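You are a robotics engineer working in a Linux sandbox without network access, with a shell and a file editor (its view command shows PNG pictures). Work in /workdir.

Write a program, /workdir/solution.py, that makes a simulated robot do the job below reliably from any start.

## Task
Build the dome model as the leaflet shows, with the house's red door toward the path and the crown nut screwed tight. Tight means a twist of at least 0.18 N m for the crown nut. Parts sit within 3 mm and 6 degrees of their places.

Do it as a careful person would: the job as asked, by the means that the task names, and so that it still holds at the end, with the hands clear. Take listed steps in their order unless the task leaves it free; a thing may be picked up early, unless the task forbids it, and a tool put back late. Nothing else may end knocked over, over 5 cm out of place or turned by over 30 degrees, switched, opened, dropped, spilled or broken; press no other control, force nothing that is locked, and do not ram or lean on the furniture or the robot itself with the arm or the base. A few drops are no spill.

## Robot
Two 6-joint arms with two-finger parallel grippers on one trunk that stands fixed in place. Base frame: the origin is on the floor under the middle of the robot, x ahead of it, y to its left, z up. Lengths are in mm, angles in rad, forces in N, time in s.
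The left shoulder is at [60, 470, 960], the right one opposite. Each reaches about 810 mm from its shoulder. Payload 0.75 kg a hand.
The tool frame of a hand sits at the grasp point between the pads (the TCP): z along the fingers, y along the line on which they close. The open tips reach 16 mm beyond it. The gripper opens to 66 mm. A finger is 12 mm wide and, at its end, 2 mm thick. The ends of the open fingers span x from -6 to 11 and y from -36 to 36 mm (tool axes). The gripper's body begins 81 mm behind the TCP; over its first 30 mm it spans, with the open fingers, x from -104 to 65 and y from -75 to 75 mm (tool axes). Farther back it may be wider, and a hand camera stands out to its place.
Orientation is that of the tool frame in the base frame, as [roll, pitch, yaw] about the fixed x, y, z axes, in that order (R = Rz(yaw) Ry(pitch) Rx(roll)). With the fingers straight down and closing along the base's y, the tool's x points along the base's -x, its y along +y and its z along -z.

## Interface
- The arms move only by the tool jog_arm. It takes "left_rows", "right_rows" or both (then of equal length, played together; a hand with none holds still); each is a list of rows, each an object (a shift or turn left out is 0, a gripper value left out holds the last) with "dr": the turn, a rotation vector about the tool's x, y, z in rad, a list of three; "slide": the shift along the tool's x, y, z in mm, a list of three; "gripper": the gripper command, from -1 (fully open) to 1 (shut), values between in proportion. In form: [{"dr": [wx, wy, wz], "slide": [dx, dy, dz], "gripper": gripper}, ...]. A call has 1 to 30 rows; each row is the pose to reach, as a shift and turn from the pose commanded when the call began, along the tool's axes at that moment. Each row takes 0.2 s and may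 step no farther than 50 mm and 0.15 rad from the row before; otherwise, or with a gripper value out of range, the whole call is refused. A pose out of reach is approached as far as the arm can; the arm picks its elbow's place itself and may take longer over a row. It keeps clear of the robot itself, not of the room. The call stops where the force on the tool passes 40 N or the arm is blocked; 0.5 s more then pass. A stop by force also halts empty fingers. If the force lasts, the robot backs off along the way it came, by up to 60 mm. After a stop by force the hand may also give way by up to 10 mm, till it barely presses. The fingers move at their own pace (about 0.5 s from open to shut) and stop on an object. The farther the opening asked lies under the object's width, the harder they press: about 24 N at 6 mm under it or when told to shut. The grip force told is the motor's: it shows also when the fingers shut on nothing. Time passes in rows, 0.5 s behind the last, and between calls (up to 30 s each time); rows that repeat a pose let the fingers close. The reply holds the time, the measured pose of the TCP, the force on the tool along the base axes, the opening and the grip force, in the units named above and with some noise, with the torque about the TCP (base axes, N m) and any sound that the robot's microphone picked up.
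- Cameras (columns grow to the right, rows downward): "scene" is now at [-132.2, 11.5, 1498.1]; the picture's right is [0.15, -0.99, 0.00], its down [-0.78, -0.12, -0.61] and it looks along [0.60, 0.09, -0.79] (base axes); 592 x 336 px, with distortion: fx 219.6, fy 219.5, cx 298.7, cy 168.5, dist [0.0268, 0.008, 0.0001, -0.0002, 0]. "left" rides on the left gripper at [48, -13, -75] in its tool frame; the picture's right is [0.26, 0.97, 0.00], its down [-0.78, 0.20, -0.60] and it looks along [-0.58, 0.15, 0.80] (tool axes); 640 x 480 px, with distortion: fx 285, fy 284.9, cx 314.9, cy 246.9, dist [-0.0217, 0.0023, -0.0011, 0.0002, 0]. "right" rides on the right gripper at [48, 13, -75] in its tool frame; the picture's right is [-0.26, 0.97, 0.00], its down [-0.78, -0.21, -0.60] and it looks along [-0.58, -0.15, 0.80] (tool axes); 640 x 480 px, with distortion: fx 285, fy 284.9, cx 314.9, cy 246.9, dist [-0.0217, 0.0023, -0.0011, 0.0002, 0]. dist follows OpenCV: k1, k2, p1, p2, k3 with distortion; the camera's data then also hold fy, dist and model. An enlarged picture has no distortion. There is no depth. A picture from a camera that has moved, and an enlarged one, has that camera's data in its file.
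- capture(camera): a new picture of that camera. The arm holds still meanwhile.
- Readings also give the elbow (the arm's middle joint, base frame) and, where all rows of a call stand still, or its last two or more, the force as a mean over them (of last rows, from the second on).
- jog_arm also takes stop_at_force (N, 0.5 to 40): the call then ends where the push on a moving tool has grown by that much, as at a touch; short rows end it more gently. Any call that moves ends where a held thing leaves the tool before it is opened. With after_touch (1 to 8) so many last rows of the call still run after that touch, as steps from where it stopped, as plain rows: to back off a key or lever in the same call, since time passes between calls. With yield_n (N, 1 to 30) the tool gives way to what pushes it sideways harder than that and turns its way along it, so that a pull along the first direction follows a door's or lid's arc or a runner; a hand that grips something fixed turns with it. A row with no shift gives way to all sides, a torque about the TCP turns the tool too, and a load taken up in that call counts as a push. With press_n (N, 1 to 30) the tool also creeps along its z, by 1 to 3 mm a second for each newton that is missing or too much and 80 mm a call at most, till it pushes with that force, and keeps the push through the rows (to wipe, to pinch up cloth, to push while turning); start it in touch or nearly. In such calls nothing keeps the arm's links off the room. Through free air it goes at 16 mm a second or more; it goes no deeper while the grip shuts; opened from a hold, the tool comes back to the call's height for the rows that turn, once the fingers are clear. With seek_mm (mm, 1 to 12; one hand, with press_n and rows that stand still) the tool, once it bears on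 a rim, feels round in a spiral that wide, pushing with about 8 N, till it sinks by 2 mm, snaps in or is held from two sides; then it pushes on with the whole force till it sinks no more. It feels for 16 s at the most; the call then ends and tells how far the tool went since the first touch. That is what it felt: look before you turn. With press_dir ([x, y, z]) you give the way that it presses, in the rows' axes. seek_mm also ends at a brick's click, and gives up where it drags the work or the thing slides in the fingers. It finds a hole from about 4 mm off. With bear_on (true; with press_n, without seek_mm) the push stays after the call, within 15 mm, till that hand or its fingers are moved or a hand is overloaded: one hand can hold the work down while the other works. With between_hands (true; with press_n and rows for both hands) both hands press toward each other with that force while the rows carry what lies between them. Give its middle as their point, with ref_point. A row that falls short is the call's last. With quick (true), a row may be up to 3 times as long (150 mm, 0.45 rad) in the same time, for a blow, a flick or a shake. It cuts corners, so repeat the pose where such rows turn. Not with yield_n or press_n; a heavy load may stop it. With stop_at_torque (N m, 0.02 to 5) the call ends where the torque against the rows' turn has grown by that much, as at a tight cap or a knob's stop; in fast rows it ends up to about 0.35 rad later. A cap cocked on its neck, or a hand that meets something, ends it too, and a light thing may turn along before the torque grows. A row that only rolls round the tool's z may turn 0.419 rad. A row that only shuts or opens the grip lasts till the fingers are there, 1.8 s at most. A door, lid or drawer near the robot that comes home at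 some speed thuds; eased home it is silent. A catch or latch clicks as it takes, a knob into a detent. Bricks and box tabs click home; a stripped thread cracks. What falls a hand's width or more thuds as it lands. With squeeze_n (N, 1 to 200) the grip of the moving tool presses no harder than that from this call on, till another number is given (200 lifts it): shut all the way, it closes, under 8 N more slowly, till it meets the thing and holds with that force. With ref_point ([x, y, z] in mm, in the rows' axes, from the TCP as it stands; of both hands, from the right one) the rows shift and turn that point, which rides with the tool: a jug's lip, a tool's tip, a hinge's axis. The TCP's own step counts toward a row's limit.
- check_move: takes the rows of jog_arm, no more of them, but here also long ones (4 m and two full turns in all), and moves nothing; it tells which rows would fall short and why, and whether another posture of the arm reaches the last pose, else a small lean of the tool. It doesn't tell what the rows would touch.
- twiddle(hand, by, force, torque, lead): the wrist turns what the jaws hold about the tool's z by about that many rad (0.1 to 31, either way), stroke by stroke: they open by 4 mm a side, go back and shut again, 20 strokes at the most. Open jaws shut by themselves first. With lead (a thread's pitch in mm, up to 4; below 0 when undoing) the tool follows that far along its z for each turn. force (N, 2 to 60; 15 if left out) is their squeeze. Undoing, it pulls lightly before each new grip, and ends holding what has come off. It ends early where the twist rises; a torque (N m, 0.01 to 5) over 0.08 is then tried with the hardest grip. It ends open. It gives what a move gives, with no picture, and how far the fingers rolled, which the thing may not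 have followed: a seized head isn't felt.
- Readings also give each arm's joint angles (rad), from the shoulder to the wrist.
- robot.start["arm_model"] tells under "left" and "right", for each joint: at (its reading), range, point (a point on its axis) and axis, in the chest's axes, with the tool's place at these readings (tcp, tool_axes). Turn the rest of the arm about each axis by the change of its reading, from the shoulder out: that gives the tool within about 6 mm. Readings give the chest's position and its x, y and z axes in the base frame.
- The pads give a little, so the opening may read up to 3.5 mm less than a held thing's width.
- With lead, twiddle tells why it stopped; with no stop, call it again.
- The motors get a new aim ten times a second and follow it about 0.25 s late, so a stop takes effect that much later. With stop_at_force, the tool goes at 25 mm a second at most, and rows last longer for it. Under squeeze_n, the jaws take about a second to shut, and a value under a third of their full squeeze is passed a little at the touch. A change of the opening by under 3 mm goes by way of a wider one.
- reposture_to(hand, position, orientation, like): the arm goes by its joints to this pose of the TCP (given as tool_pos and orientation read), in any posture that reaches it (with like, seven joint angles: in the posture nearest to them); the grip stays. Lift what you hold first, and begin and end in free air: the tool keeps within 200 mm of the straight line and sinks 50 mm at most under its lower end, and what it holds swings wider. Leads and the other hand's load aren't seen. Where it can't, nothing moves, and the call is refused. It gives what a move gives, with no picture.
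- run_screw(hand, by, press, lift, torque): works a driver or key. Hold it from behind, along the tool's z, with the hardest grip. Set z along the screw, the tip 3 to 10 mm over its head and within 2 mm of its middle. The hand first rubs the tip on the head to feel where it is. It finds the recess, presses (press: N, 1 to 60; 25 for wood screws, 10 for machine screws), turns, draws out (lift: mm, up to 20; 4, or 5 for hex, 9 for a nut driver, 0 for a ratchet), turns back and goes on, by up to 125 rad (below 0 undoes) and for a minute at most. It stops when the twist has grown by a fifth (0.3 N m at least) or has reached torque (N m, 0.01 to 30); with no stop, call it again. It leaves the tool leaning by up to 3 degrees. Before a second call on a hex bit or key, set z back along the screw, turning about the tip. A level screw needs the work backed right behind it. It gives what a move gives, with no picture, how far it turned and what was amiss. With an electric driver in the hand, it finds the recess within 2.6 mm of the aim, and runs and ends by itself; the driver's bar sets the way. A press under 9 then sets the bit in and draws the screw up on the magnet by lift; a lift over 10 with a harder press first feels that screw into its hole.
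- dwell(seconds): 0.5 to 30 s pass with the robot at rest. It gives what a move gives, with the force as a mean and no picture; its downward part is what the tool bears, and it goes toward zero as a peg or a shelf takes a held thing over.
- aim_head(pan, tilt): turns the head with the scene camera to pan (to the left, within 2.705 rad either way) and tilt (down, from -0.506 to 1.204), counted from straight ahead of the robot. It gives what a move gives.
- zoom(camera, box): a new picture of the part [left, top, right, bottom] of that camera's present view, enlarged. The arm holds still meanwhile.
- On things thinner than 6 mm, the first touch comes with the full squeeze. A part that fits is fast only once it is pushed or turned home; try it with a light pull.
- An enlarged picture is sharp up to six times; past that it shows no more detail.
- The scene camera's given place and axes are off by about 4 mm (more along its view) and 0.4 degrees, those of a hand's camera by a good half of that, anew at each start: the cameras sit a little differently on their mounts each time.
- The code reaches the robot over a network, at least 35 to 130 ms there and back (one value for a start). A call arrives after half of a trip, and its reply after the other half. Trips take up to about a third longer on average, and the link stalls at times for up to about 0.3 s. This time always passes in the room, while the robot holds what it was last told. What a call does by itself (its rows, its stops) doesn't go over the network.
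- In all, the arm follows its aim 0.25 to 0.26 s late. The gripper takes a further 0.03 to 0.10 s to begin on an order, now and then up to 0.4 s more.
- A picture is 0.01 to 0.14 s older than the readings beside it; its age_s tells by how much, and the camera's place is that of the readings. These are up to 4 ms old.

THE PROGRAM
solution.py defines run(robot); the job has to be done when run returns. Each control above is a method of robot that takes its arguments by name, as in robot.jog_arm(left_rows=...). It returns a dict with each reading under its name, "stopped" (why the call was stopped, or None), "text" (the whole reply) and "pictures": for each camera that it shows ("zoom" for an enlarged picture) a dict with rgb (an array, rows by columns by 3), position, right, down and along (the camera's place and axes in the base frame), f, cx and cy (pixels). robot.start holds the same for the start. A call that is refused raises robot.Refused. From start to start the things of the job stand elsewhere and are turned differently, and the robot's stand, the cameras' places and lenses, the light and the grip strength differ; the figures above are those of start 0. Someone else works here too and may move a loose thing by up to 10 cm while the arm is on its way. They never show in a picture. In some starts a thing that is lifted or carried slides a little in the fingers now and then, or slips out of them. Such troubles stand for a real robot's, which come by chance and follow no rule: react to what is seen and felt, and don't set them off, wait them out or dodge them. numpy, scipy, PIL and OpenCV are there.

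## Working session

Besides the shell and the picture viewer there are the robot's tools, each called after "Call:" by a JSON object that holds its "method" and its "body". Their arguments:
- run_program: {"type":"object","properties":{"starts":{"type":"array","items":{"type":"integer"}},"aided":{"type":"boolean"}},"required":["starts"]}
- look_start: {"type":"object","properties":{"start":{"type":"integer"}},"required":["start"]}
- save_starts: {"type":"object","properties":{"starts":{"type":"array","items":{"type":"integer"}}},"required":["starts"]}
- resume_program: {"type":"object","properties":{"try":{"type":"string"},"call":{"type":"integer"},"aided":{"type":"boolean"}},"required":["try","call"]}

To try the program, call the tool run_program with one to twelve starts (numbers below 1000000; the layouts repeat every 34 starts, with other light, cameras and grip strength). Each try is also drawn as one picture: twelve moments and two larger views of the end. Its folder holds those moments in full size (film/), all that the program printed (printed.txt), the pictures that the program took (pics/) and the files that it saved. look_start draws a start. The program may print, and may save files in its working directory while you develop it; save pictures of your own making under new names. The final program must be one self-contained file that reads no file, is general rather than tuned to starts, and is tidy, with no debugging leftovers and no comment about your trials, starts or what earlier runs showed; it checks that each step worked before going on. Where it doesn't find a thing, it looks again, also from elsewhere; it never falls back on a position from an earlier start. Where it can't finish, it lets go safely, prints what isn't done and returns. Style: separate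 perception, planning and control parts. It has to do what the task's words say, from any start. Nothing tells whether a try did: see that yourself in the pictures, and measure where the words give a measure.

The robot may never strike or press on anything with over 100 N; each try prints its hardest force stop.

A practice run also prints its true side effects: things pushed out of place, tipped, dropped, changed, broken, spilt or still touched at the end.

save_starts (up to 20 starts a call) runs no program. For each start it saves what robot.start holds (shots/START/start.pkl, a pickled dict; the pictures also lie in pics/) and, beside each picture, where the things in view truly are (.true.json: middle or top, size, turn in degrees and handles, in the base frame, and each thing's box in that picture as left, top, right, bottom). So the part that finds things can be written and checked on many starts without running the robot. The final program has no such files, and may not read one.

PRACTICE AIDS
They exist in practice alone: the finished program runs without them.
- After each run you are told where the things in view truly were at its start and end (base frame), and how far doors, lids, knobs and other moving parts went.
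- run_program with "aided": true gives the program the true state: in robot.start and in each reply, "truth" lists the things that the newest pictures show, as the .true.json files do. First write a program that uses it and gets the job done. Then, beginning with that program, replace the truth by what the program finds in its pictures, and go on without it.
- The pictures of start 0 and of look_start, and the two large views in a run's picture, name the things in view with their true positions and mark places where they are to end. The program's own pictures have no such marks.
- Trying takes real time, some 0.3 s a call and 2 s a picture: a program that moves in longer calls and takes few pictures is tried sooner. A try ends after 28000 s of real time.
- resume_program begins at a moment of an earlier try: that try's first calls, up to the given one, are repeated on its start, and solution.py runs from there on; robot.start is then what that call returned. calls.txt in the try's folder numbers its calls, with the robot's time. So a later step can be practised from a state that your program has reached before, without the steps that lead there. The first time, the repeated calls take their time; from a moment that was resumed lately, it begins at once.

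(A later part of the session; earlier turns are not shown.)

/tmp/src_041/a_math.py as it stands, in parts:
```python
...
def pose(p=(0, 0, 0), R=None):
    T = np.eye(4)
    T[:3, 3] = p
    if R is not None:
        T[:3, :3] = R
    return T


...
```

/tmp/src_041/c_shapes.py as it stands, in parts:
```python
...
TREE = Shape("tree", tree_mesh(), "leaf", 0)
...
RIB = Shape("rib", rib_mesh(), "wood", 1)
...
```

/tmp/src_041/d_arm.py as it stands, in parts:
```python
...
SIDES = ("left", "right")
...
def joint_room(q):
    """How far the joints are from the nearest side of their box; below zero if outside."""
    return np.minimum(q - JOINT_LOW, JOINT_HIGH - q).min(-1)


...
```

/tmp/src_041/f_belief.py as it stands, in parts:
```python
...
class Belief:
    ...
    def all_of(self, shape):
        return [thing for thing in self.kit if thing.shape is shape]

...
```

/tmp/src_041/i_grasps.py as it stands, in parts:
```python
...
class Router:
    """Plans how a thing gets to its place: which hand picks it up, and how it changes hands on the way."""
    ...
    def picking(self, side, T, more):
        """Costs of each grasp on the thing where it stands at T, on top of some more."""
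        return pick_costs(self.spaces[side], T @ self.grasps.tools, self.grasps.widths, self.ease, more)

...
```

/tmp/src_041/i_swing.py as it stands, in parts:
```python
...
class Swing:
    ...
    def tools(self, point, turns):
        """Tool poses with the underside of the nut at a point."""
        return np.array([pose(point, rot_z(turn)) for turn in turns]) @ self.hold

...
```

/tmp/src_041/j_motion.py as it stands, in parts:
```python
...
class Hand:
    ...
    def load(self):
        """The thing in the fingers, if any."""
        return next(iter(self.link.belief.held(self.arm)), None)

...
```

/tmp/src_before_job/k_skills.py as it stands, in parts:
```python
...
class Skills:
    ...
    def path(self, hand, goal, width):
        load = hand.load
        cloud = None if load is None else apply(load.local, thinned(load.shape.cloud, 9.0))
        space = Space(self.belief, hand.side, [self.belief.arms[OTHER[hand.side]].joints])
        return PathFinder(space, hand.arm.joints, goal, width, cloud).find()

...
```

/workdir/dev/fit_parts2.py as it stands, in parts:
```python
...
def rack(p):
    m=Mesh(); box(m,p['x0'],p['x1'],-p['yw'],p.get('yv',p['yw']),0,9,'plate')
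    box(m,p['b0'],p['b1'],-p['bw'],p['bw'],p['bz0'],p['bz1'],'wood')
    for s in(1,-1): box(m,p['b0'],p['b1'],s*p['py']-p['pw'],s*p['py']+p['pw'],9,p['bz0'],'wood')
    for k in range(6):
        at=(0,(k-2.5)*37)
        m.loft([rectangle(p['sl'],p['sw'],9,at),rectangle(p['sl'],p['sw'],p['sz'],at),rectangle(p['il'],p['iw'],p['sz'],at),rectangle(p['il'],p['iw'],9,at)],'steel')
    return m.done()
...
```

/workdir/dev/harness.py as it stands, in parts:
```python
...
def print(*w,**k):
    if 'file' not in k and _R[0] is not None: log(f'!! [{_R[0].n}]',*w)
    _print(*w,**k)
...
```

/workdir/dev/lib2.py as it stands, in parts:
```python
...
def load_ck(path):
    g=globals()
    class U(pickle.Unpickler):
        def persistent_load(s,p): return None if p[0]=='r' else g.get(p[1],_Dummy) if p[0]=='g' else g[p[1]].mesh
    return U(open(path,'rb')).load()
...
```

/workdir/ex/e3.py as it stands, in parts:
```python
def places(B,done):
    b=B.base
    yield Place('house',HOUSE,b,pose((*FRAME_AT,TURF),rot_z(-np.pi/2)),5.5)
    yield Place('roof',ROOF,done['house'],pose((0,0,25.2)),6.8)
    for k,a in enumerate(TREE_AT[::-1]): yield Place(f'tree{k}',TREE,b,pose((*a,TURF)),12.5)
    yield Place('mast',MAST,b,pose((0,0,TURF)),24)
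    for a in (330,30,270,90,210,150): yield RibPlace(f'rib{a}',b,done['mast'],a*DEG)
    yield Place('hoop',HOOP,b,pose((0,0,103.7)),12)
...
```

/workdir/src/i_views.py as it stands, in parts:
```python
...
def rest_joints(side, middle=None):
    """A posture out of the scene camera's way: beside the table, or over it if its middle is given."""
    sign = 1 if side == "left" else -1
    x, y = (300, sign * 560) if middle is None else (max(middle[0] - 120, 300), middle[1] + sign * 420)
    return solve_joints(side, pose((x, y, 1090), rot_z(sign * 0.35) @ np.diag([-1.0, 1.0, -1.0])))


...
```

```bash
cd /workdir; python3 dev/audit.py; ls runs | grep -E "start(27|61|95|129)$"; cat shots/27/pics/*scene*.true.json | head -c 3000
```

```text
040_start27
{"time_s": 0.0, "things": [{"name": "plywood rib", "centre": [595.0, 350.0, 818.0], "size": [114.0, 6.0, 138.0], "yaw": -180.0, "tilt": 0, "foot_top_z": [749.0, 887.0], "box": [158, 119, 171, 168]}, {"name": "plywood rib", "centre": [595.0, 313.0, 818.0], "size": [114.0, 6.0, 138.0], "yaw": -180.0, "tilt": 0, "foot_top_z": [749.0, 887.0], "box": [169, 118, 182, 166]}, {"name": "plywood rib", "centre": [595.0, 276.0, 818.0], "size": [114.0, 6.0, 138.0], "yaw": -180.0, "tilt": 0, "foot_top_z": [749.0, 887.0], "box": [180, 117, 193, 164]}, {"name": "plywood rib", "centre": [595.0, 239.0, 818.0], "size": [114.0, 6.0, 138.0], "yaw": -180.0, "tilt": 0, "foot_top_z": [749.0, 887.0], "box": [192, 116, 202, 164]}, {"name": "plywood rib", "centre": [595.0, 202.0, 818.0], "size": [114.0, 6.0, 138.0], "yaw": -180.0, "tilt": 0, "foot_top_z": [749.0, 887.0], "box": [202, 114, 213, 162]}, {"name": "plywood rib", "centre": [595.0, 165.0, 818.0], "size": [114.0, 6.0, 138.0], "yaw": -180.0, "tilt": 0, "foot_top_z": [749.0, 887.0], "box": [213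, 114, 224, 161]}, {"name": "model tree", "centre": [468.0, 411.0, 770.0], "size": [26.0, 26.0, 61.0], "yaw": -62.0, "tilt": 0, "foot_top_z": [740.0, 801.0], "box": [140, 177, 152, 190]}, {"name": "model tree", "centre": [724.0, 276.0, 770.0], "size": [26.0, 26.0, 61.0], "yaw": 68.0, "tilt": 0, "foot_top_z": [740.0, 801.0], "box": [189, 124, 198, 134]}, {"name": "dome mast", "centre": [343.0, 157.0, 816.0], "size": [54.0, 54.0, 151.0], "yaw": 147.0, "tilt": 0, "foot_top_z": [740.0, 891.0], "box": [205, 177, 228, 211]}, {"name": "model house", "centre": [397.0, -291.0, 756.0], "size": [46.0, 34.0, 32.0], "yaw": -87.0, "tilt": 0, "foot_top_z": [740.0, 772.0], "box": [345, 167, 362, 181]}, {"name": "house roof", "centre": [426.0, -415.0, 753.0], "size": [50.0, 40.0, 26.0], "yaw": -86.0, "tilt": 0, "foot_top_z": [740.0, 766.0], "box": [375, 159, 392, 170]}, {"name": "pink hoop", "centre": [584.0, -374.0, 746.0], "size": [224.0, 224.0, 12.0], "yaw": -5.0, "tilt": 0, "foot_top_z": [740.0, 752.0], "box": [331, 118, 388, 159]}, {"name": "crown nut", "centre": [367.0, -489.0, 748.0], "size": [38.0, 38.0, 16.0], "yaw": 175.0, "tilt": 0, "foot_top_z": [740.0, 756.0], "box": [403, 170, 415, 181]}, {"name": "round turf base", "centre": [520.0, -50.0, 761.0], "size": [290.0, 290.0, 42.0], "yaw": -90.0, "tilt": 0, "foot_top_z": [740.0, 782.0], "box": [241, 131, 320, 191]}]}
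```

Call:
{"method": "look_start", "body": {"start": 27}}

```text
clock: 0.0
left_tool_pos: [310.1, 731.4, 991.7]
left_orientation: [-3.122, -0.019, -3.14]
left_contact_force: [-1.5, -1.3, 0.1]
left_ft_torque: [-0.04, -0.01, 0.01]
left_width: 65.9
left_grip_force: 0.0
left_joint angles: [-0.806, 0.051, 0.0, 1.74, 0.0, 1.381, -0.806]
left_elbow: [110.9, 524.0, 1257.1]
right_tool_pos: [262.9, -120.0, 1068.3]
right_orientation: [-3.129, -0.007, -3.138]
right_contact_force: [-0.3, 0.4, -0.9]
right_ft_torque: [0.0, 0.0, 0.05]
right_width: 65.9
right_grip_force: 0.1
right_joint angles: [1.045, 0.166, 0.0, 1.332, 0.0, 1.66, 1.04]
right_elbow: [114.0, -376.1, 1246.0]
chest position: [0.1, 0.1, 959.8]
chest axes: [[1.0, 0.0, 0.0], [0.0, 1.0, 0.0], [0.0, 0.0, 1.0]]
head pan, tilt: [-0.173, 0.885]
pictures: runs/043_start27/pics/000_scene.png, runs/043_start27/pics/000_right.png, runs/043_start27/pics/000_left.png
```

View /workdir/runs/043_start27/pics/000_scene.png

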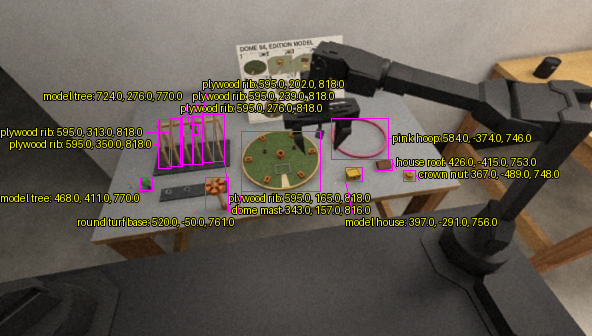

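```bash
cd /workdir; cat src/i_grasps.py; sed -n 1,60p src/c_shapes.py; sed -n 92,122p src/c_shapes.py; grep -v "look\|admit" runs/040_start27/log.txt | tail -30
```

```text
# =============================================================================
# Planning: grasps, and routes from a thing's pose to its place
# =============================================================================

OPEN = 66.0
X_AXIS, Y_AXIS = np.eye(3)[:2]
BACK, LIFT, KNURL_GRIP = 65.0, 42.0, 9.0


def pinches(shape, grain):
    """Where a shape can be pinched: (point, closing axis, width, how ill that suits setting it in).

    A direction may follow: the fingers then come that way, and their tips go just as far as the point.
    """
    if shape is HOUSE:
        return [((0, 0, z), axis, width, cost + z / 100)
                for z in (21, 25) for axis, width, cost in ((Y_AXIS, 34, 0), (X_AXIS, 46, 0.1))]
    if shape is ROOF:
        return [((0, 0, 16), X_AXIS, 50, 0), ((0, 0, 13), Y_AXIS, 40, 1.2)]
    if shape is TREE:
        return [((0, 0, 41), X_AXIS, 26, 0), ((0, 0, 16), X_AXIS, 8, 1.0)]
    if shape is MAST:
        return [((0, 0, z), heading(a), width, cost) for a in np.arange(0, 60, 15) * DEG
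                for z, width, cost in ((55, 13.8, 0), (85, 13.8, 0.3), (129, 54, 1.2))]
    if shape is HOOP:
        return [((108.35, 0, z), X_AXIS, 7.3, (z - 9) / 10) for z in (9, 11)]
    if shape is NUT:
        return [(KNURL_GRIP * UP, X_AXIS, 25.8, 0.2, -UP), ((0, 0, 3), X_AXIS, 38, 5)]
    faces = [(rib_point(RIB_RADIUS, a), Y_AXIS, 6) for a in np.arange(12, 77, 8 * grain) * DEG]
    edges = [(rib_point(RIB_RADIUS, a), rot_y(-a)[0:3, 0], 14) for a in np.array([14, 44, 58, 72]) * DEG]
    return ([(point, axis, width, -point[0] / 45 + point[2] / 200 + (width > 6) * 0.6) for point, axis, width in faces + edges]
            + [(point + 1.3 * way, axis, width, 5, way) for point, axis, width in edges for way in (Y_AXIS, -Y_AXIS)])


def pinching_tool(point, R, way=None):
    """The pose of a tool with its pads at a point, or with its fingertips that far along a direction."""
    if way is not None:
        point = point - way * ((FINGERS[1].points[-4:] - PAD) @ (way @ R)).max()
    return pose(point, R) @ pose(-PAD)


def backed(T, distance):
    """Tool poses drawn back along their fingers."""
    return T @ pose((0, 0, -distance))


def lifted(T, height):
    return pose((0, 0, height)) @ T


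def doorstep(T):
    """Where a hand stops to look on its way to a grasp."""
    return lifted(backed(T, BACK), 25)


def opening(width):
    """How far the fingers open on their way to a thing."""
    return min(OPEN, width + 20)


def loosened(width):
    """How far they open to let go of it."""
    return min(OPEN, 1.45 * width + 7)


def symmetry_turns(shape):
    count = shape.symmetry or 24
    return np.array([pose(R=rot_z(k * 2 * np.pi / count)) for k in range(count)])


class Grasps:
    """All ways to hold a shape: tool poses in its frame. Those of one kind differ by its symmetry alone.

    A grain under 1 sets them closer together.
    """

    def __init__(self, shape, grain):
        found, angles = [], np.arange(-180, 180, 10 * grain) * DEG
        for point, axis, width, cost, *way in pinches(shape, grain):
            first = unit(np.cross(axis, np.cross(axis, UP)))
            for sign, angle in itertools.product((1, -1)[:1 + shape.symmetry % 2], angles):
                z = rot(axis * angle) @ first
                tool = pinching_tool(point, np.c_[np.cross(sign * axis, z), sign * axis, z], *way)
                if (not way or z @ way[0] > 0.45) and self.fits(shape, tool, width):
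                    found.append((tool, width, cost))
        turns = symmetry_turns(shape)
        self.tools = np.array([turn @ tool for tool, _, _ in found for turn in turns])
        self.widths, self.costs = np.repeat([row[1:] for row in found], len(turns), axis=0).T
        self.copies = len(turns)

    def unlike(self, tool):
        """How much each grasp differs from a tool pose."""
        return np.linalg.norm((self.tools - tool)[:, :3] * (1, 1, 1, 0.015), axis=(1, 2))

    @staticmethod
    def fits(shape, tool, width):
        """The hand touches the shape nowhere but at the pinch."""
        points = apply(inv(tool), shape.cloud)
        checks = [(0, width + 2, 0.6)] + [(back, loosened(width), 1.2) for back in (0, 12, 25, 45)]
        return all(hand_gap(side, points + (0, 0, back), gap, 3) > least
                   for back, gap, least in checks for side in SIDES[:1 + (back == 0)])


grasps_of = functools.lru_cache(None)(Grasps)


def posture_cost(side, stacks, least=0.06):
    """How ill the arm stands at the worst of several stacks of tool poses; infinite if out of reach."""
    q = solve_joints(side, np.asarray(stacks))
    room = joint_room(q).min(0)
    jump = np.abs(q - q[0]).max((0, -1))
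    straight = 1.5 * np.maximum(0.6 - q[0, ..., 4], 0) + 1.5 * np.maximum(0.85 - q[..., 2].min(0), 0)
    cost = np.maximum(1 - room / 0.3, 0) ** 2 + straight + 0.03 * np.abs(q[0, ..., 3:]).sum(-1)
    return np.where((room > least) & (jump < 0.9), cost, np.inf)


def clearance_cost(space, checks, ease):
    """Cost of the tightest of some (tool pose, opening, least clearance); infinite if one is too tight."""
    spare = 8.0
    for T, width, least in checks:
        spare = min(spare, space.hand_gap(T, width, least + max(spare, 0)) - least)
        if spare < -ease:
            return np.inf
    return 0.7 * (1 - spare / 8) ** 2


def pick_costs(space, tools, widths, ease, more):
    """Costs of picking up with each tool pose, on top of some more; ease lets the hand come closer to things."""
    costs = posture_cost(space.side, [tools, doorstep(tools), lifted(tools, LIFT)], 0.06 - 0.012 * ease) + more
    for i in np.flatnonzero(np.isfinite(costs)):
        T, wide = tools[i], opening(widths[i])
        costs[i] += clearance_cost(space, [(T, wide, 1.5), (backed(T, 20), wide, 4), (backed(T, 40), wide, 5),
                                           (doorstep(T), wide, 14), (lifted(T, 20), widths[i], 3),
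                                           (lifted(T, LIFT), widths[i], 5)], ease)
    return costs


def place_costs(space, tools, widths, ease):
    """Likewise for setting a thing down."""
    costs = posture_cost(space.side, [tools, backed(tools, BACK), lifted(tools, LIFT + 15)], max(0.1 - 0.03 * ease, 0))
    for i in np.flatnonzero(np.isfinite(costs)):
        T, wide = tools[i], loosened(widths[i])
        costs[i] += clearance_cost(space, [(T, wide, 1.5), (backed(T, 20), wide, 4), (backed(T, 40), wide, 5),
                                           (backed(T, BACK), wide, 8), (lifted(T, 20), widths[i], 3),
                                           (lifted(T, LIFT), widths[i], 6)], ease)
    return costs


def way_out(space, T, width):
    """A pose to which an empty hand can go straight from among things; back along its fingers if that is free."""
    def merit(end):
        joints = solve_joints(space.side, np.array([between(T, end, share) for share in (0.15, 0.3, 0.5, 0.75, 1)]))
        return sum(min(space.arm_gap(q, width, most=4), 4) for q in joints) + 300 * min(joint_room(joints).min(), 0)
    ends = [backed(T, BACK), doorstep(T), backed(T, 30), lifted(T, LIFT)]
    return ends[np.argmax([merit(end) - 2 * k for k, end in enumerate(ends)])]


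class Hold:
    """A hand on a thing: the tool's pose in the thing's frame."""

    def __init__(self, side, tool, width):
        self.side, self.tool, self.width = side, tool, width


class Step:
    """The next step on a thing's way, with the cost of the whole way.

    Its kind is "pick" (with a hold), "hand over" (to a hold, at a pose), "set down" or "set in" (at a pose).
    """

    def __init__(self, cost, kind=None, hold=None, at=None):
        self.cost, self.kind, self.hold, self.at = cost, kind, hold, at


MEETING_TURNS = Rotation.random(700, random_state=0).as_matrix()
SET_DOWN_COST = {HOUSE: 1.2, ROOF: 1.2, NUT: 1.2, TREE: 2.2, MAST: 5.0}
SET_DOWN_SPOTS = ([(-55, y, TURF) for y in (-68, 68)] + [(x, y, 0) for x, side in ((-150, 115), (-110, 160), (-50, 195))
                                                         for y in (-side, side)])
FREE_SPOTS = [(x, side * y, 0) for x in (-140, -80, -10) for y in (170, 240, 310, 380, 450) for side in (1, -1)]


class Router:
    """Plans how a thing gets to its place: which hand picks it up, and how it changes hands on the way."""

    HANDOVER = 1.2

    def __init__(self, belief, thing, goal, failed=(), grain=1.0, ease=0.0):
        self.belief, self.thing, self.goal, self.ease = belief, thing, goal, ease
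        self.grasps = grasps = grasps_of(thing.shape, grain)
        self.spaces = {side: Space(belief, side, skip=[thing]) for side in SIDES}
        self.placing, self.retaking = {}, {}
        self.shunning = {side: np.zeros(len(grasps.tools)) for side in SIDES}
        for hold in failed:
            self.shunning[hold.side] += 0.8 * np.exp(-(grasps.unlike(hold.tool) / 0.7) ** 2)
        for side in SIDES:
            costs = place_costs(self.spaces[side], goal @ grasps.tools, grasps.widths, ease) + grasps.costs
            self.placing[side] = np.repeat(costs.reshape(-1, grasps.copies).min(1), grasps.copies) + self.shunning[side]

    def hold(self, side, index):
        return Hold(side, self.grasps.tools[index], self.grasps.widths[index])

    def picking(self, side, T, more):
        """Costs of each grasp on the thing where it stands at T, on top of some more."""
        return pick_costs(self.spaces[side], T @ self.grasps.tools, self.grasps.widths, self.ease, more)

    def varied(self, costs, count, apart=0.3):
        """Indices of some cheap grasps that are unlike each other."""
        chosen, costs = [], costs.copy()
        while len(chosen) < count and np.isfinite(costs.min()):
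            chosen.append(int(np.argmin(costs)))
            costs[self.grasps.unlike(self.grasps.tools[chosen[-1]]) < 1.5 * apart] = np.inf
        return chosen

    def setting_in(self, hold):
        """The way straight to the cheapest of the equivalent goals."""
        goals = self.goal @ symmetry_turns(self.thing.shape)
        costs = place_costs(self.spaces[hold.side], goals @ hold.tool, np.full(len(goals), hold.width), self.ease + 2.5)
        like = np.argmin(self.grasps.unlike(hold.tool))
        cost = costs.min() + self.grasps.costs[like] + self.shunning[hold.side][like] - 0.4
        return Step(cost, "set in", at=goals[np.argmin(costs)])

    @staticmethod
    def sharing_cost(giver, taker):
        """Cost of two hands being on the thing together; infinite if they would touch."""
        spare = 12.0
        for taker_back, giver_back in ((0, 0), (15, 0), (0, 15), (35, 0), (0, 35), (BACK, 0), (0, BACK)):
            T = inv(backed(taker.tool, taker_back)) @ backed(giver.tool, giver_back)
            for width in (giver.width, loosened(giver.width)):
                points = apply(T, hand_cloud(giver.side, width))
                spare = min(spare, hand_gap(taker.side, points, opening(taker.width), spare + 5) - 5)
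                if spare < 0:
                    return np.inf
        return 0.6 * (1 - spare / 12) ** 2

    def meeting(self, giver, taker):
        """The cheapest pose of the thing in the air that both hands reach, with its cost."""
        middle = (giver.tool[:3, 3] + taker.tool[:3, 3]) / 2
        x, _, table = self.belief.base.pose[:3, 3]
        poses = np.tile(np.eye(4), (4, len(MEETING_TURNS), 1, 1))
        poses[..., :3, :3] = MEETING_TURNS
        x = np.clip(x - 150, 320, 380)
        places = np.array([(x, 0, table + 210), (x, 70, table + 230), (x, -70, table + 230), (x, 0, table + 290)])
        poses[..., :3, 3] = places[:, None] - MEETING_TURNS @ middle
        poses = poses.reshape(-1, 4, 4)
        costs = (poses[:, :3, :3] @ middle + poses[:, :3, 3] - table - 210)[:, 2] / 400
        for hold in (giver, taker):
            costs = costs + posture_cost(hold.side, [poses @ hold.tool, poses @ backed(hold.tool, BACK)])
        for i in np.argsort(costs)[:25]:
            if np.isfinite(costs[i]) and self.can_meet(poses[i], giver, taker):
                return 0.5 * costs[i], poses[i]
        return np.inf, None

    def can_meet(self, T, giver, taker):
        if self.spaces["left"].load_gap(apply(T, self.thing.shape.cloud[::5]), 30) < 25:
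            return False
        joints = {hold.side: solve_joints(hold.side, T @ hold.tool) for hold in (giver, taker)}
        for side, q in joints.items():
            elbow, wrist = arm_frames(side, q)[1][2:4]
            other = arm_cloud(OTHER[side], joints[OTHER[side]], OPEN)
            if self.spaces[side].arm_gap(q, OPEN, most=35) < 30 or segment_gaps(other, elbow, wrist).min() < 80:
                return False
        return True

    def one_handover(self, giver, limit):
        """The cheapest way with one handover, if it costs less than a limit."""
        side, best, tried = OTHER[giver.side], Step(limit), 0
        for i in self.varied(self.placing[side], 60, 0.2):
            cost = self.placing[side][i] + self.HANDOVER
            if cost >= best.cost or tried >= 12:
                break
            taker = self.hold(side, i)
            cost += self.sharing_cost(giver, taker)
            if cost < best.cost:
                more, T = self.meeting(giver, taker)
                tried += 1
                if cost + more < best.cost:
                    best = Step(cost + more, "hand over", taker, T)
        return best

    def two_handovers(self, giver, limit):
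        """Likewise, where the thing comes back to the hand that has it."""
        best, tried = Step(limit), 0
        least = self.placing[giver.side].min() + 2 * self.HANDOVER
        weight = np.linalg.norm(self.grasps.tools[:, :3, 3] - self.thing.shape.centre, axis=1) / 300
        shunning = self.shunning[OTHER[giver.side]]
        for i in self.varied(weight + self.grasps.costs / 10 + shunning, 90, 0.5):
            if least >= best.cost or tried >= 8:
                break
            taker = self.hold(OTHER[giver.side], i)
            cost = self.HANDOVER + shunning[i] + self.sharing_cost(giver, taker)
            if cost + least - self.HANDOVER < best.cost:
                more, T = self.meeting(giver, taker)
                if T is not None:
                    rest = self.one_handover(taker, best.cost - cost - more)
                    tried += 1
                    if rest.kind:
                        best = Step(cost + more + rest.cost, "hand over", taker, T)
        return best

    def retaking_cost(self, T):
        """Cost of the way on for the thing where it stands at T."""
        turn = wrap(yaw_of(T), 2 * np.pi / (self.thing.shape.symmetry or 24))
        key = (*T[:3, 3].round(), round(turn, 2))
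        if key not in self.retaking:
            self.retaking[key] = min(self.picking(side, T, self.placing[side]).min() for side in SIDES)
        return self.retaking[key]

    def setting_down(self, giver, limit):
        """Likewise, where the thing is stood up on the way and picked up anew."""
        best, space, shape = Step(limit), self.spaces[giver.side], self.thing.shape
        first = SET_DOWN_COST.get(shape, np.inf)
        least = first + min(costs.min() for costs in self.placing.values())
        for spot in SET_DOWN_SPOTS if least < limit else ():
            T = self.belief.base.pose @ pose(spot)
            if space.tree.query(apply(T, shape.cloud[::3] + 14 * UP))[0].min() < 13:
                continue
            poses = T @ np.array([pose(R=rot_z(turn)) for turn in np.arange(0, 360, 30) * DEG])
            costs = place_costs(space, poses @ giver.tool, np.full(len(poses), giver.width), self.ease)
            for i in np.flatnonzero(costs + least < best.cost):
                cost = first + costs[i] + self.retaking_cost(poses[i])
                if cost < best.cost:
                    best = Step(cost, "set down", at=poses[i])
        return best

    def onward(self, hold):
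        """The next step for a thing that is held; its kind is None if there is no way."""
        best = self.setting_in(hold)
        best = best if np.isfinite(best.cost) else Step(np.inf)
        for way in (self.one_handover, self.setting_down, self.two_handovers):
            step = way(hold, best.cost)
            best = step if step.kind else best
        return best

    def laying_down(self, hold):
        """A pose on the table in which to leave the held thing: at rest if that can be, else as it hangs."""
        shape, space = self.thing.shape, self.spaces[hold.side]
        hanging = grounded(shape, self.thing.pose[:3, :3])
        turns = np.array([pose(R=rot_z(turn)) for turn in np.arange(0, 360, 30) * DEG])
        for rests in (rest_poses(shape), [hanging], [lifted(hanging, 15)]):
            poses = np.concatenate([self.belief.table.pose @ pose(spot) @ turns @ rest for spot in FREE_SPOTS for rest in rests])
            costs = posture_cost(hold.side, [poses @ hold.tool])
            for T in poses[np.argsort(costs)[:np.isfinite(costs).sum()]]:
                if (space.tree.query(apply(T, shape.cloud[::5]), distance_upper_bound=30)[0].min() > 20
                        and np.isfinite(place_costs(space, (T @ hold.tool)[None], [hold.width], 1.0)[0])):
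                    return Step(0, "set down", at=T)
        return Step(np.inf)

    def pick(self):
        """The first step for a thing that stands or lies about."""
        picking = {side: self.picking(side, self.thing.pose, self.shunning[side]) for side in SIDES}
        best = Step(np.inf)
        for side in SIDES:
            costs = picking[side] + self.placing[side]
            if costs.min() < best.cost:
                best = Step(costs.min(), "pick", self.hold(side, np.argmin(costs)))
        for way, choices in ((self.setting_down, 3), (self.one_handover, 8), (self.two_handovers, 2)):
            for side in SIDES:
                costs = picking[side] + self.grasps.costs / 10
                for i in self.varied(costs, choices, 0.4):
                    rest = way(self.hold(side, i), best.cost - costs[i])
                    if rest.kind:
                        best = Step(costs[i] + rest.cost, "pick", self.hold(side, i))
        return best


def next_step(belief, thing, goal, hold, failed):
    """The next step on a thing's way; where there is no roomy way, finer grasps and tighter ways are tried.

    A held thing that gets no farther is laid down.
    """
    for grain, ease in ((1.0, 0.0), (1 / 3, 1.5), (1 / 3, 4.5)):
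        router = Router(belief, thing, goal, failed, grain, ease)
        step = router.pick() if hold is None else router.onward(hold)
        if step.kind:
            return step
    return step if hold is None else router.laying_down(hold)
# The model's measures. Heights of the base count from the table, those of a part from its underside.
TURF, BASE_RADIUS, PLATE = 18.0, 145.0, 9.0
FRAME_AT, TREE_AT = (-62.0, 0.0), ((33.0, 56.0), (33.0, -56.0))
RIB_RADIUS, RIB_INNER, RIB_OUTER, RIB_CENTRE = 118.0, 111.0, 125.0, 15.4
RIB_TURNS = np.arange(30, 360, 60) * DEG
STUD_TOP, THREAD_START, THREAD_END, PITCH = 151.0, 144.15, 138.2, 1.0
RACK_PITCH = 37.0
RACK_PLATES = (((-24.8, -117), (112.2, 150.7)), ((-138.7, -107.5), (-89.9, 111.1)))


def base_mesh():
    """The round base; its path points along -x."""
    mesh = Mesh().lathe([(BASE_RADIUS, 0), (BASE_RADIUS, TURF), (140, TURF)], "wood", 72, top="turf")
    mesh.socket(hex_hole(16.8), 4, TURF, 42, "orange")
    for turn in RIB_TURNS:
        mesh.socket(square_hole(14.8, 6.8), 4, TURF, 32, "orange", pose(RIB_RADIUS * heading(turn), rot_z(turn)))
    for at in TREE_AT:
        mesh.socket(round_hole(4.4), 3.6, TURF, 30.5, "bark", pose((*at, 0)))
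    mesh.socket(square_hole(34.8, 46.8), 3, TURF, 23.5, "steel", pose((*FRAME_AT, 0)))
    z = TURF + 0.3
    return mesh.patch([[-82.5, 7.6, z], [-139, 14, z], [-139, -14, z], [-82.5, -7.6, z]], "sand").done()


def rack_mesh():
    """The rack, with the holder strip before it. The ribs stand along its y axis, their tops toward +x."""
    mesh = Mesh()
    for low, high in RACK_PLATES:
        mesh.box((*low, 0), (*high, PLATE), "plate")
    mesh.box((91.3, -107.2, 119.5), (103.3, 107.2, 129.6), "wood")
    for y in (-102.5, 102.5):
        mesh.box((91.3, y - 4.3, PLATE), (103.3, y + 4.3, 119.5), "wood")
    for k in range(6):
        mesh.socket(square_hole(15.5, 7.5), 4, PLATE, 20.5, "steel", pose((0, (k - 2.5) * RACK_PITCH, 0)))
    for y in (82.1, 22.1):
        mesh.socket(round_hole(4.8), 4, PLATE, 20.5, "steel", pose((-114.3, y, 0)))
    return mesh.socket(hex_hole(18), 4, PLATE, 25, "steel", pose((-114.3, -55.2, 0))).done()


def house_mesh():
    """The house; its door is on the side that faces -y."""
    outline = square_hole(38.8, 26.8)
    rings = [outline(3.6, 0), outline(3.6, 32), outline(1.5, 32), outline(0, 30.5), outline(0, 25)]
    mesh = Mesh().loft(rings, "yellow", True, True)
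    for x0, x1, z0, z1, material in ((-5.5, 5.5, 7, 25.5, "red"), (10.3, 18.4, 16.2, 24.3, "glass"),
                                     (-18.4, -10.3, 16.2, 24.3, "glass")):
        mesh.patch([[x0, -17.3, z0], [x1, -17.3, z0], [x1, -17.3, z1], [x0, -17.3, z1]], material)
    return mesh.done()


def roof_mesh():
    def gable(x):
        return [[x, -20, 6.5], [x, 20, 6.5], [x, 20, 11], [x, 1, 26], [x, -1, 26], [x, -20, 11]]
    mesh = Mesh().loft([gable(-25), gable(25)], "tile", True, True)
    return mesh.loft([rectangle(38, 26, 0), rectangle(38, 26, 6.5)], "tile", True).done()


def tree_mesh():
    profile = [(4, 0), (4, 25.6), (5.6, 25.6), (13.1, 32.6), (13.1, 46.8), (9.2, 55.7), (3.3, 61)]
    return Mesh().lathe(profile, ["bark"] + ["leaf"] * 5, 20, bottom=True, top=True).done()



def hoop_mesh():
    return Mesh().lathe([(104.7, 0), (112, 0), (112, 12), (104.7, 12), (104.7, 0)], "pink", 72).done()


def nut_mesh():
    profile = [(3.3, 0), (19, 0), (19, 4), (12.9, 4), (12.9, 16), (3.3, 16), (3.3, 0)]
    return Mesh().lathe(profile, ["brass"] * 5 + ["hole"], 30).done()


class Shape:
    """A kind of thing. It looks the same after 1 / symmetry of a turn about z (0: after any turn)."""

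    def __init__(self, name, mesh, material, symmetry):
        self.name, self.mesh, self.material, self.symmetry = name, mesh, material, symmetry
        self.cloud = surface_points(mesh, 4.0)
        self.centre = (mesh.points.min(0) + mesh.points.max(0)) / 2
        self.radius = float(np.linalg.norm(mesh.points - self.centre, axis=1).max())


BASE = Shape("base", base_mesh(), "turf", 1)
RACK = Shape("rack", rack_mesh(), "wood", 1)
HOUSE = Shape("house", house_mesh(), "yellow", 1)
ROOF = Shape("roof", roof_mesh(), "tile", 2)
TREE = Shape("tree", tree_mesh(), "leaf", 0)
MAST = Shape("mast", mast_mesh(), "orange", 6)
RIB = Shape("rib", rib_mesh(), "wood", 1)
HOOP = Shape("hoop", hoop_mesh(), "pink", 0)
NUT = Shape("nut", nut_mesh(), "brass", 0)
KIT = [BASE, RACK, HOOP, TREE, TREE, MAST, HOUSE, ROOF, NUT] + 6 * [RIB]
!! [127] Setback: there is no way to take the tree to its place
== checkpoint 127 recover
== checkpoint 133 right tree
[136] step tree None inf 0.2s
!! [136] Setback: there is no way to take the tree to its place
== checkpoint 136 recover
== checkpoint 139 right tree
[142] step tree None inf 0.0s
!! [142] Setback: there is no way to take the tree to its place
== checkpoint 142 recover
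== checkpoint 145 right tree
[148] step tree None inf 0.1s
!! [148] Setback: there is no way to take the tree to its place
== checkpoint 148 recover
== checkpoint 151 right tree
[154] step tree None inf 0.1s
!! [154] Setback: there is no way to take the tree to its place
== checkpoint 154 recover
== checkpoint 157 right tree
[160] step tree None inf 0.1s
!! [160] Setback: there is no way to take the tree to its place
== checkpoint 160 recover
== checkpoint 163 right tree
[166] step tree None inf 0.1s
!! [166] Setback: there is no way to take the tree to its place
== checkpoint 166 recover
== checkpoint 169 right tree
[172] step tree None inf 0.1s
!! [172] Setback: there is no way to take the tree to its place
!! [172] Not done: right tree, left tree, mast, rib 1, rib 2, rib 3, rib 4, rib 5, rib 6, hoop, crown nut, tightening the nut
```

```bash
cd /workdir/dev; cat > /tmp/t27.py <<'EOF'
import sys; sys.path.insert(0,'/workdir/dev')
from replay import *
job=load_ck('/workdir/runs/040_start27/ck_133.pkl'); B=job.belief
tree=max(B.all_of(TREE),key=lambda t:t.pose[0,3]); print(tree.pose[:3,3],B.rack.pose)
ribs=sorted(B.all_of(RIB),key=lambda t:t.pose[1,3]); print([r.pose[:3,3].round() for r in ribs])
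def test(tag):
    for grain,ease in ((1,0),(1/3,1.5),(1/3,4.5)):
        R=Router(B,tree,job.places[2].aim,(),grain,ease)
        c=R.picking('left',tree.pose,0); i=np.argmin(c)
        print(tag,grain,ease,np.isfinite(c).sum(),c.min(),(tree.pose@R.grasps.tools[i])[:3,[0,2]].T.round(2).tolist() if np.isfinite(c.min()) else '')
test('all')
for keep in ([0,1,2,3,4],[0,1,2,3],[0,1,2],[0,1],[]):
    for k,r in enumerate(ribs): r.found=k in keep
    test(str(keep))
B.rack.found=False; test('no rack')
EOF
OMP_NUM_THREADS=1 python3 /tmp/t27.py
```

```text
[723.538 276.032 738.679] [[  1.      0.003  -0.    544.47 ]
 [ -0.003   1.      0.    257.841]
 [  0.     -0.      1.    738.537]
 [  0.      0.      0.      1.   ]]
[array([545., 165., 747.]), array([544., 202., 747.]), array([544., 239., 747.]), array([544., 276., 747.]), array([544., 313., 748.]), array([545., 350., 748.])]
all 1 0 0 inf 
all 0.3333333333333333 1.5 0 inf 
all 0.3333333333333333 4.5 0 inf 
[0, 1, 2, 3, 4] 1 0 0 inf 
[0, 1, 2, 3, 4] 0.3333333333333333 1.5 0 inf 
[0, 1, 2, 3, 4] 0.3333333333333333 4.5 0 inf 
[0, 1, 2, 3] 1 0 0 inf 
[0, 1, 2, 3] 0.3333333333333333 1.5 0 inf 
[0, 1, 2, 3] 0.3333333333333333 4.5 0 inf 
[0, 1, 2] 1 0 0 inf 
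[0, 1, 2] 0.3333333333333333 1.5 0 inf 
[0, 1, 2] 0.3333333333333333 4.5 0 inf 
[0, 1] 1 0 0 inf 
[0, 1] 0.3333333333333333 1.5 0 inf 
[0, 1] 0.3333333333333333 4.5 0 inf 
[] 1 0 0 inf 
[] 0.3333333333333333 1.5 0 inf 
[] 0.3333333333333333 4.5 0 inf 
no rack 1 0 22 0.47999823021139665 [[-0.76, -0.01, -0.65], [0.65, 0.02, -0.76]]
no rack 0.3333333333333333 1.5 71 0.43878647310360264 [[-0.78, 0.19, -0.6], [0.59, -0.13, -0.8]]
no rack 0.3333333333333333 4.5 89 0.43878647310360264 [[-0.78, 0.19, -0.6], [0.59, -0.13, -0.8]]
```

```bash
cd /workdir/dev; (OMP_NUM_THREADS=1 timeout 520 python3 mock.py 5 slide=0.006 seed=3 > /tmp/m0.txt 2>&1 & OMP_NUM_THREADS=1 timeout 520 python3 mock.py 12 slide=0.004 drop=0.001 seed=1 > /tmp/m1.txt 2>&1; wait); tail -n 22 /tmp/m0.txt /tmp/m1.txt | cut -c1-200
```

```text
==> /tmp/m0.txt <==
## slid house [-0.76 -0.    0.46 -0.    2.89 -0.  ]
## slid tree [-0.16  0.   -1.29 -0.   -0.42  0.  ]
5 slide=0.006 seed=3 seated 13 turned 38 hits {} 91s

==> /tmp/m1.txt <==
## slid mast [ 0.15  0.   -1.16 -0.   -2.52  0.  ]
## slid rib [-0.1   0.    3.57 -0.    7.77  0.  ]
12 slide=0.004 drop=0.001 seed=1 seated 13 turned 38 hits {} 96s
```

```bash
cd /workdir/dev; cat > /tmp/rj.py <<'EOF'
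import sys; sys.path.insert(0,'/workdir/dev')
from replay import *
for n in range(34):
    fs=glob.glob(f'/workdir/shots/{n}/pics/*scene*.true.json')
    if not fs: continue
    T=json.load(open(fs[0]))['things']; b=[t for t in T if 'base' in t['name']]
    if not b: continue
    c=np.array(b[0]['centre']); ys=[t['centre'][1]-c[1] for t in T]; xs=[t['centre'][0]-c[0] for t in T]
    print(n,c,[round(float(joint_room(rest_joints(s,c))),2) for s in SIDES],min(ys),max(ys),min(xs))
EOF
python3 /tmp/rj.py | awk 'NR%2==1'; (OMP_NUM_THREADS=1 timeout 400 python3 mock.py 7 slide=0.03 seed=3 > /tmp/m0.txt 2>&1 & OMP_NUM_THREADS=1 timeout 400 python3 mock.py 18 slide=0.03 seed=1 > /tmp/m1.txt 2>&1; wait); grep -v "## slid" /tmp/m0.txt /tmp/m1.txt | cut -c1-200
```

```text
0 [570.   0. 761.] [0.4, 0.4] -395.0 513.0 -167.0
2 [470. 100. 761.] [0.45, 0.45] -422.0 400.0 -187.0
4 [520.   0. 761.] [0.44, 0.44] -486.0 400.0 -186.0
6 [520.   0. 761.] [0.44, 0.44] -434.0 425.0 -182.0
8 [420. 100. 761.] [0.43, 0.45] -391.0 466.0 -109.0
10 [420.  50. 761.] [0.43, 0.44] -496.0 517.0 -159.0
12 [470.  50. 761.] [0.45, 0.45] -492.0 400.0 -189.0
14 [520.  50. 761.] [0.44, 0.43] -480.0 512.0 -187.0
16 [470.  50. 761.] [0.45, 0.45] -519.0 447.0 -175.0
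18 [470. -50. 761.] [0.45, 0.45] -391.0 482.0 -190.0
20 [470.  50. 761.] [0.45, 0.45] -373.0 400.0 -177.0
22 [470.  50. 761.] [0.45, 0.45] -467.0 496.0 -158.0
24 [470.  50. 761.] [0.45, 0.45] -508.0 523.0 -174.0
26 [ 470. -100.  761.] [0.45, 0.45] -429.0 400.0 -155.0
28 [420. -50. 761.] [0.44, 0.43] -404.0 456.0 -163.0
30 [570. 100. 761.] [0.4, 0.36] -476.0 400.0 -175.0
/tmp/m0.txt:Setback: the tree slid in the fingers
/tmp/m0.txt:Setback: the hoop slid in the fingers
/tmp/m0.txt:7 slide=0.03 seed=3 seated 13 turned 38 hits {} 98s
/tmp/m1.txt:Setback: the roof does not show in its place
/tmp/m1.txt:Setback: a part for the roof was not found
/tmp/m1.txt:Setback: a part for the roof was not found
/tmp/m1.txt:Setback: a part for the roof was not found
/tmp/m1.txt:Setback: a part for the roof was not found
/tmp/m1.txt:Setback: a part for the roof was not found
/tmp/m1.txt:Setback: a part for the roof was not found
/tmp/m1.txt:Setback: a part for the roof was not found
/tmp/m1.txt:Not done: roof, right tree, left tree, mast, rib 1, rib 2, rib 3, rib 4, rib 5, rib 6, hoop, crown nut, tightening the n
/tmp/m1.txt:18 slide=0.03 seed=1 seated 1 turned 0 hits {} 374s
```

```bash
cd /workdir/dev; cat /tmp/m1.txt | head; grep -n "def \|## " mock.py | head -50; sed -n '/def release/,/^    def /p' mock.py
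```

```text
## slid roof [-2.32  0.    0.4  -0.   -5.85 -0.  ]
## slid roof [ 1.93  0.    3.68 -0.    1.52  0.  ]
Setback: the roof does not show in its place
Setback: a part for the roof was not found
Setback: a part for the roof was not found
Setback: a part for the roof was not found
Setback: a part for the roof was not found
Setback: a part for the roof was not found
Setback: a part for the roof was not found
Setback: a part for the roof was not found
7:    def __init__(s,shape,T): s.shape,s.T,s.hands,s.rel,s.on=shape,T,[],None,None
11:    def __init__(s,n,seed=0,drop=0,slide=0,shove=0,off=1):
21:    def all_of(s,sh): return [o for o in s.objs if o.shape is sh]
22:    def tool(s,k): return tool_pose(k,s.read[k]+s.off[k])
23:    def reply(s,stopped=None):
28:    def dwell(s,**a): return s.reply()
30:    def zoom(s,camera,box,key='zoom'):
39:    def capture(s,camera): return s.zoom(camera,[0,0,*s.lens[camera].size],camera)
40:    def go(s,k,T):
50:    def settle(s,o,bounce=0):
61:    def grip(s,k,g):
74:    def reposture_to(s,hand,position,orientation): s.go(hand,pose(position,Rotation.from_euler('xyz',orientation).as_matrix())); return s.reply()
75:    def jog_arm(s,squeeze_n=None,**a):
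79:            if o: o.T=shifted(o.T,60*heading(s.rng.uniform(0,6.3))); s.settle(o,.05); print('## shoved',o.shape.name)
85:                    if s.rng.random()<s.drop: o.hands=[]; s.settle(o,1); s.w[k]=0; s.cmd[k]=tool_pose(k,s.read[k]); print('## dropped',o.shape.name,o.T[:3,3],o.T[2,:3]); return s.reply('stopped in row 1 (x hand): the held thing left the tool')
86:                    if s.rng.random()<s.slide: d=s.rng.normal(size=6)*spread((2,0,2),(0,5,0)); o.rel=pose(PAD)@from_twist(d)@pose(-PAD)@o.rel; print('## slid',o.shape.name,d*np.r_[1,1,1,57,57,57])
```

```bash
cd /workdir/dev; sed -n 40,73p mock.py; sed -n 86,110p mock.py
```

```text
    def go(s,k,T):
        q=solve_joints(k,T); l=arm_load(k,q); q=q+Hand.GIVE*l; p=Hand.PLAY+Hand.PLAY_PER_LOAD*abs(l); T0=s.tool(k)
        s.cmd[k]=T; s.read[k]=np.clip(s.read[k],q-p,q+p); T1=s.tool(k); s.clock+=.2
        for o in s.objs:
            if k in o.hands and o.on is not None and o.shape is NUT:
                s.turned-=rotvec(T1[:3,:3]@T0[:3,:3].T)[2]; s.twist=.4*(s.turned>37.6); s.turned=min(s.turned,37.7); o.T=o.on.pose@pose((0,0,-s.turned/2/np.pi))
            elif o.hands[:1]==[k]: o.T=T1@o.rel; o.on=None
            elif norm(o.T[:3,3]-T1[:3,3])<400 and k not in o.hands and not (o.shape is NUT and o.on):
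                g=hand_gap(k,apply(inv(T1)@o.T,o.shape.cloud),s.w[k],1)
                if g<-2.5: s.hits[o.shape.name]=min(s.hits.get(o.shape.name,0),round(float(g),1)); log('   HIT',k,o.shape.name,round(float(g),1),o.T[:3,3],_R[0].n,s.w[k])
    def settle(s,o,bounce=0):
        for p in s.places:
            if p.shape is o.shape:
                d=p.offset(o)
                if norm(d[:2,3])<2.5 and -5<d[2,3]<p.entry+5 and norm(rotvec(d))<8*DEG: o.T=p.pose@pose(R=rot_z(yaw_of(inv(p.pose)@o.T)-yaw_of(d))); o.on=p; return
        mid=apply(o.T,o.shape.centre); rests=rest_poses(o.shape); R=rot(s.rng.normal(size=3)*bounce)@o.T[:3,:3]; rest=max(rests,key=lambda r:r[2,:3]@R[2])
        for t in range(200):
            xy=mid[:2]+s.rng.normal(size=2)*bounce*(20+t); r=norm(xy-s.base.T[:2,3])
            o.T=pose((*xy,740+18*(r<145)),rot_z(yaw_of(R@rest[:3,:3].T)))@rest
            pts=np.concatenate([apply(x.T,x.shape.cloud) for x in s.objs if x is not o]); pts=pts[pts[:,2]>742+18*(r<145)]
            if not bounce or (cKDTree(pts).query(apply(o.T,o.shape.cloud))[0].min()>5 and xy[0]>250): break
    def grip(s,k,g):
        w=33*(1-g); T=s.tool(k); s.twist=0
        for o in sorted(s.objs[2:],key=lambda o:o.shape is not NUT):
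            p=apply(inv(T)@o.T,o.shape.cloud); y=p[(abs(p[:,0]-3)<8)&(p[:,2]>2)&(p[:,2]<17)&(abs(p[:,1])<s.w[k]/2+2),1]
            if k in o.hands:
                if w<=s.w[k]: return
                o.hands.remove(k)
                if o.hands: o.rel=inv(s.tool(o.hands[0]))@o.T
                elif o.on is None: s.settle(o)
            elif o.shape is NUT and o.on is not None and len(y) and w<20: o.hands.append(k); s.w[k]=25.; return
            elif len(y)>1 and np.ptp(y)>max(w,3):
                o.hands.append(k); o.rel=pose((0,-(y.max()+y.min())/2,0))@inv(T)@o.T if len(o.hands)==1 else o.rel; s.w[k]=np.ptp(y)-1; return
        s.w[k]=w
                    if s.rng.random()<s.slide: d=s.rng.normal(size=6)*spread((2,0,2),(0,5,0)); o.rel=pose(PAD)@from_twist(d)@pose(-PAD)@o.rel; print('## slid',o.shape.name,d*np.r_[1,1,1,57,57,57])
        return s.reply()
n=int(sys.argv[1]); d=f'/tmp/mock_{"_".join(sys.argv[1:])}'; os.system(f'rm -rf {d}; mkdir {d}'); os.chdir(d); out=sys.stdout; sys.stdout=open('printed.txt','w',1)
M=Mock(n,**{kv.split('=')[0]:eval(kv.split('=')[1]) for kv in sys.argv[2:]}); t0=time.time(); OVERLAYS=False; CHECKPOINTS=False
run(M); sys.stdout=out
print(*sys.argv[1:],'seated',sum(o.on is not None for o in M.objs),'turned %.0f'%M.turned,'hits',M.hits,'%.0fs'%(time.time()-t0)); os.system("grep -E 'Setback|Not done|##|Error' printed.txt | cut -c1-120")
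```

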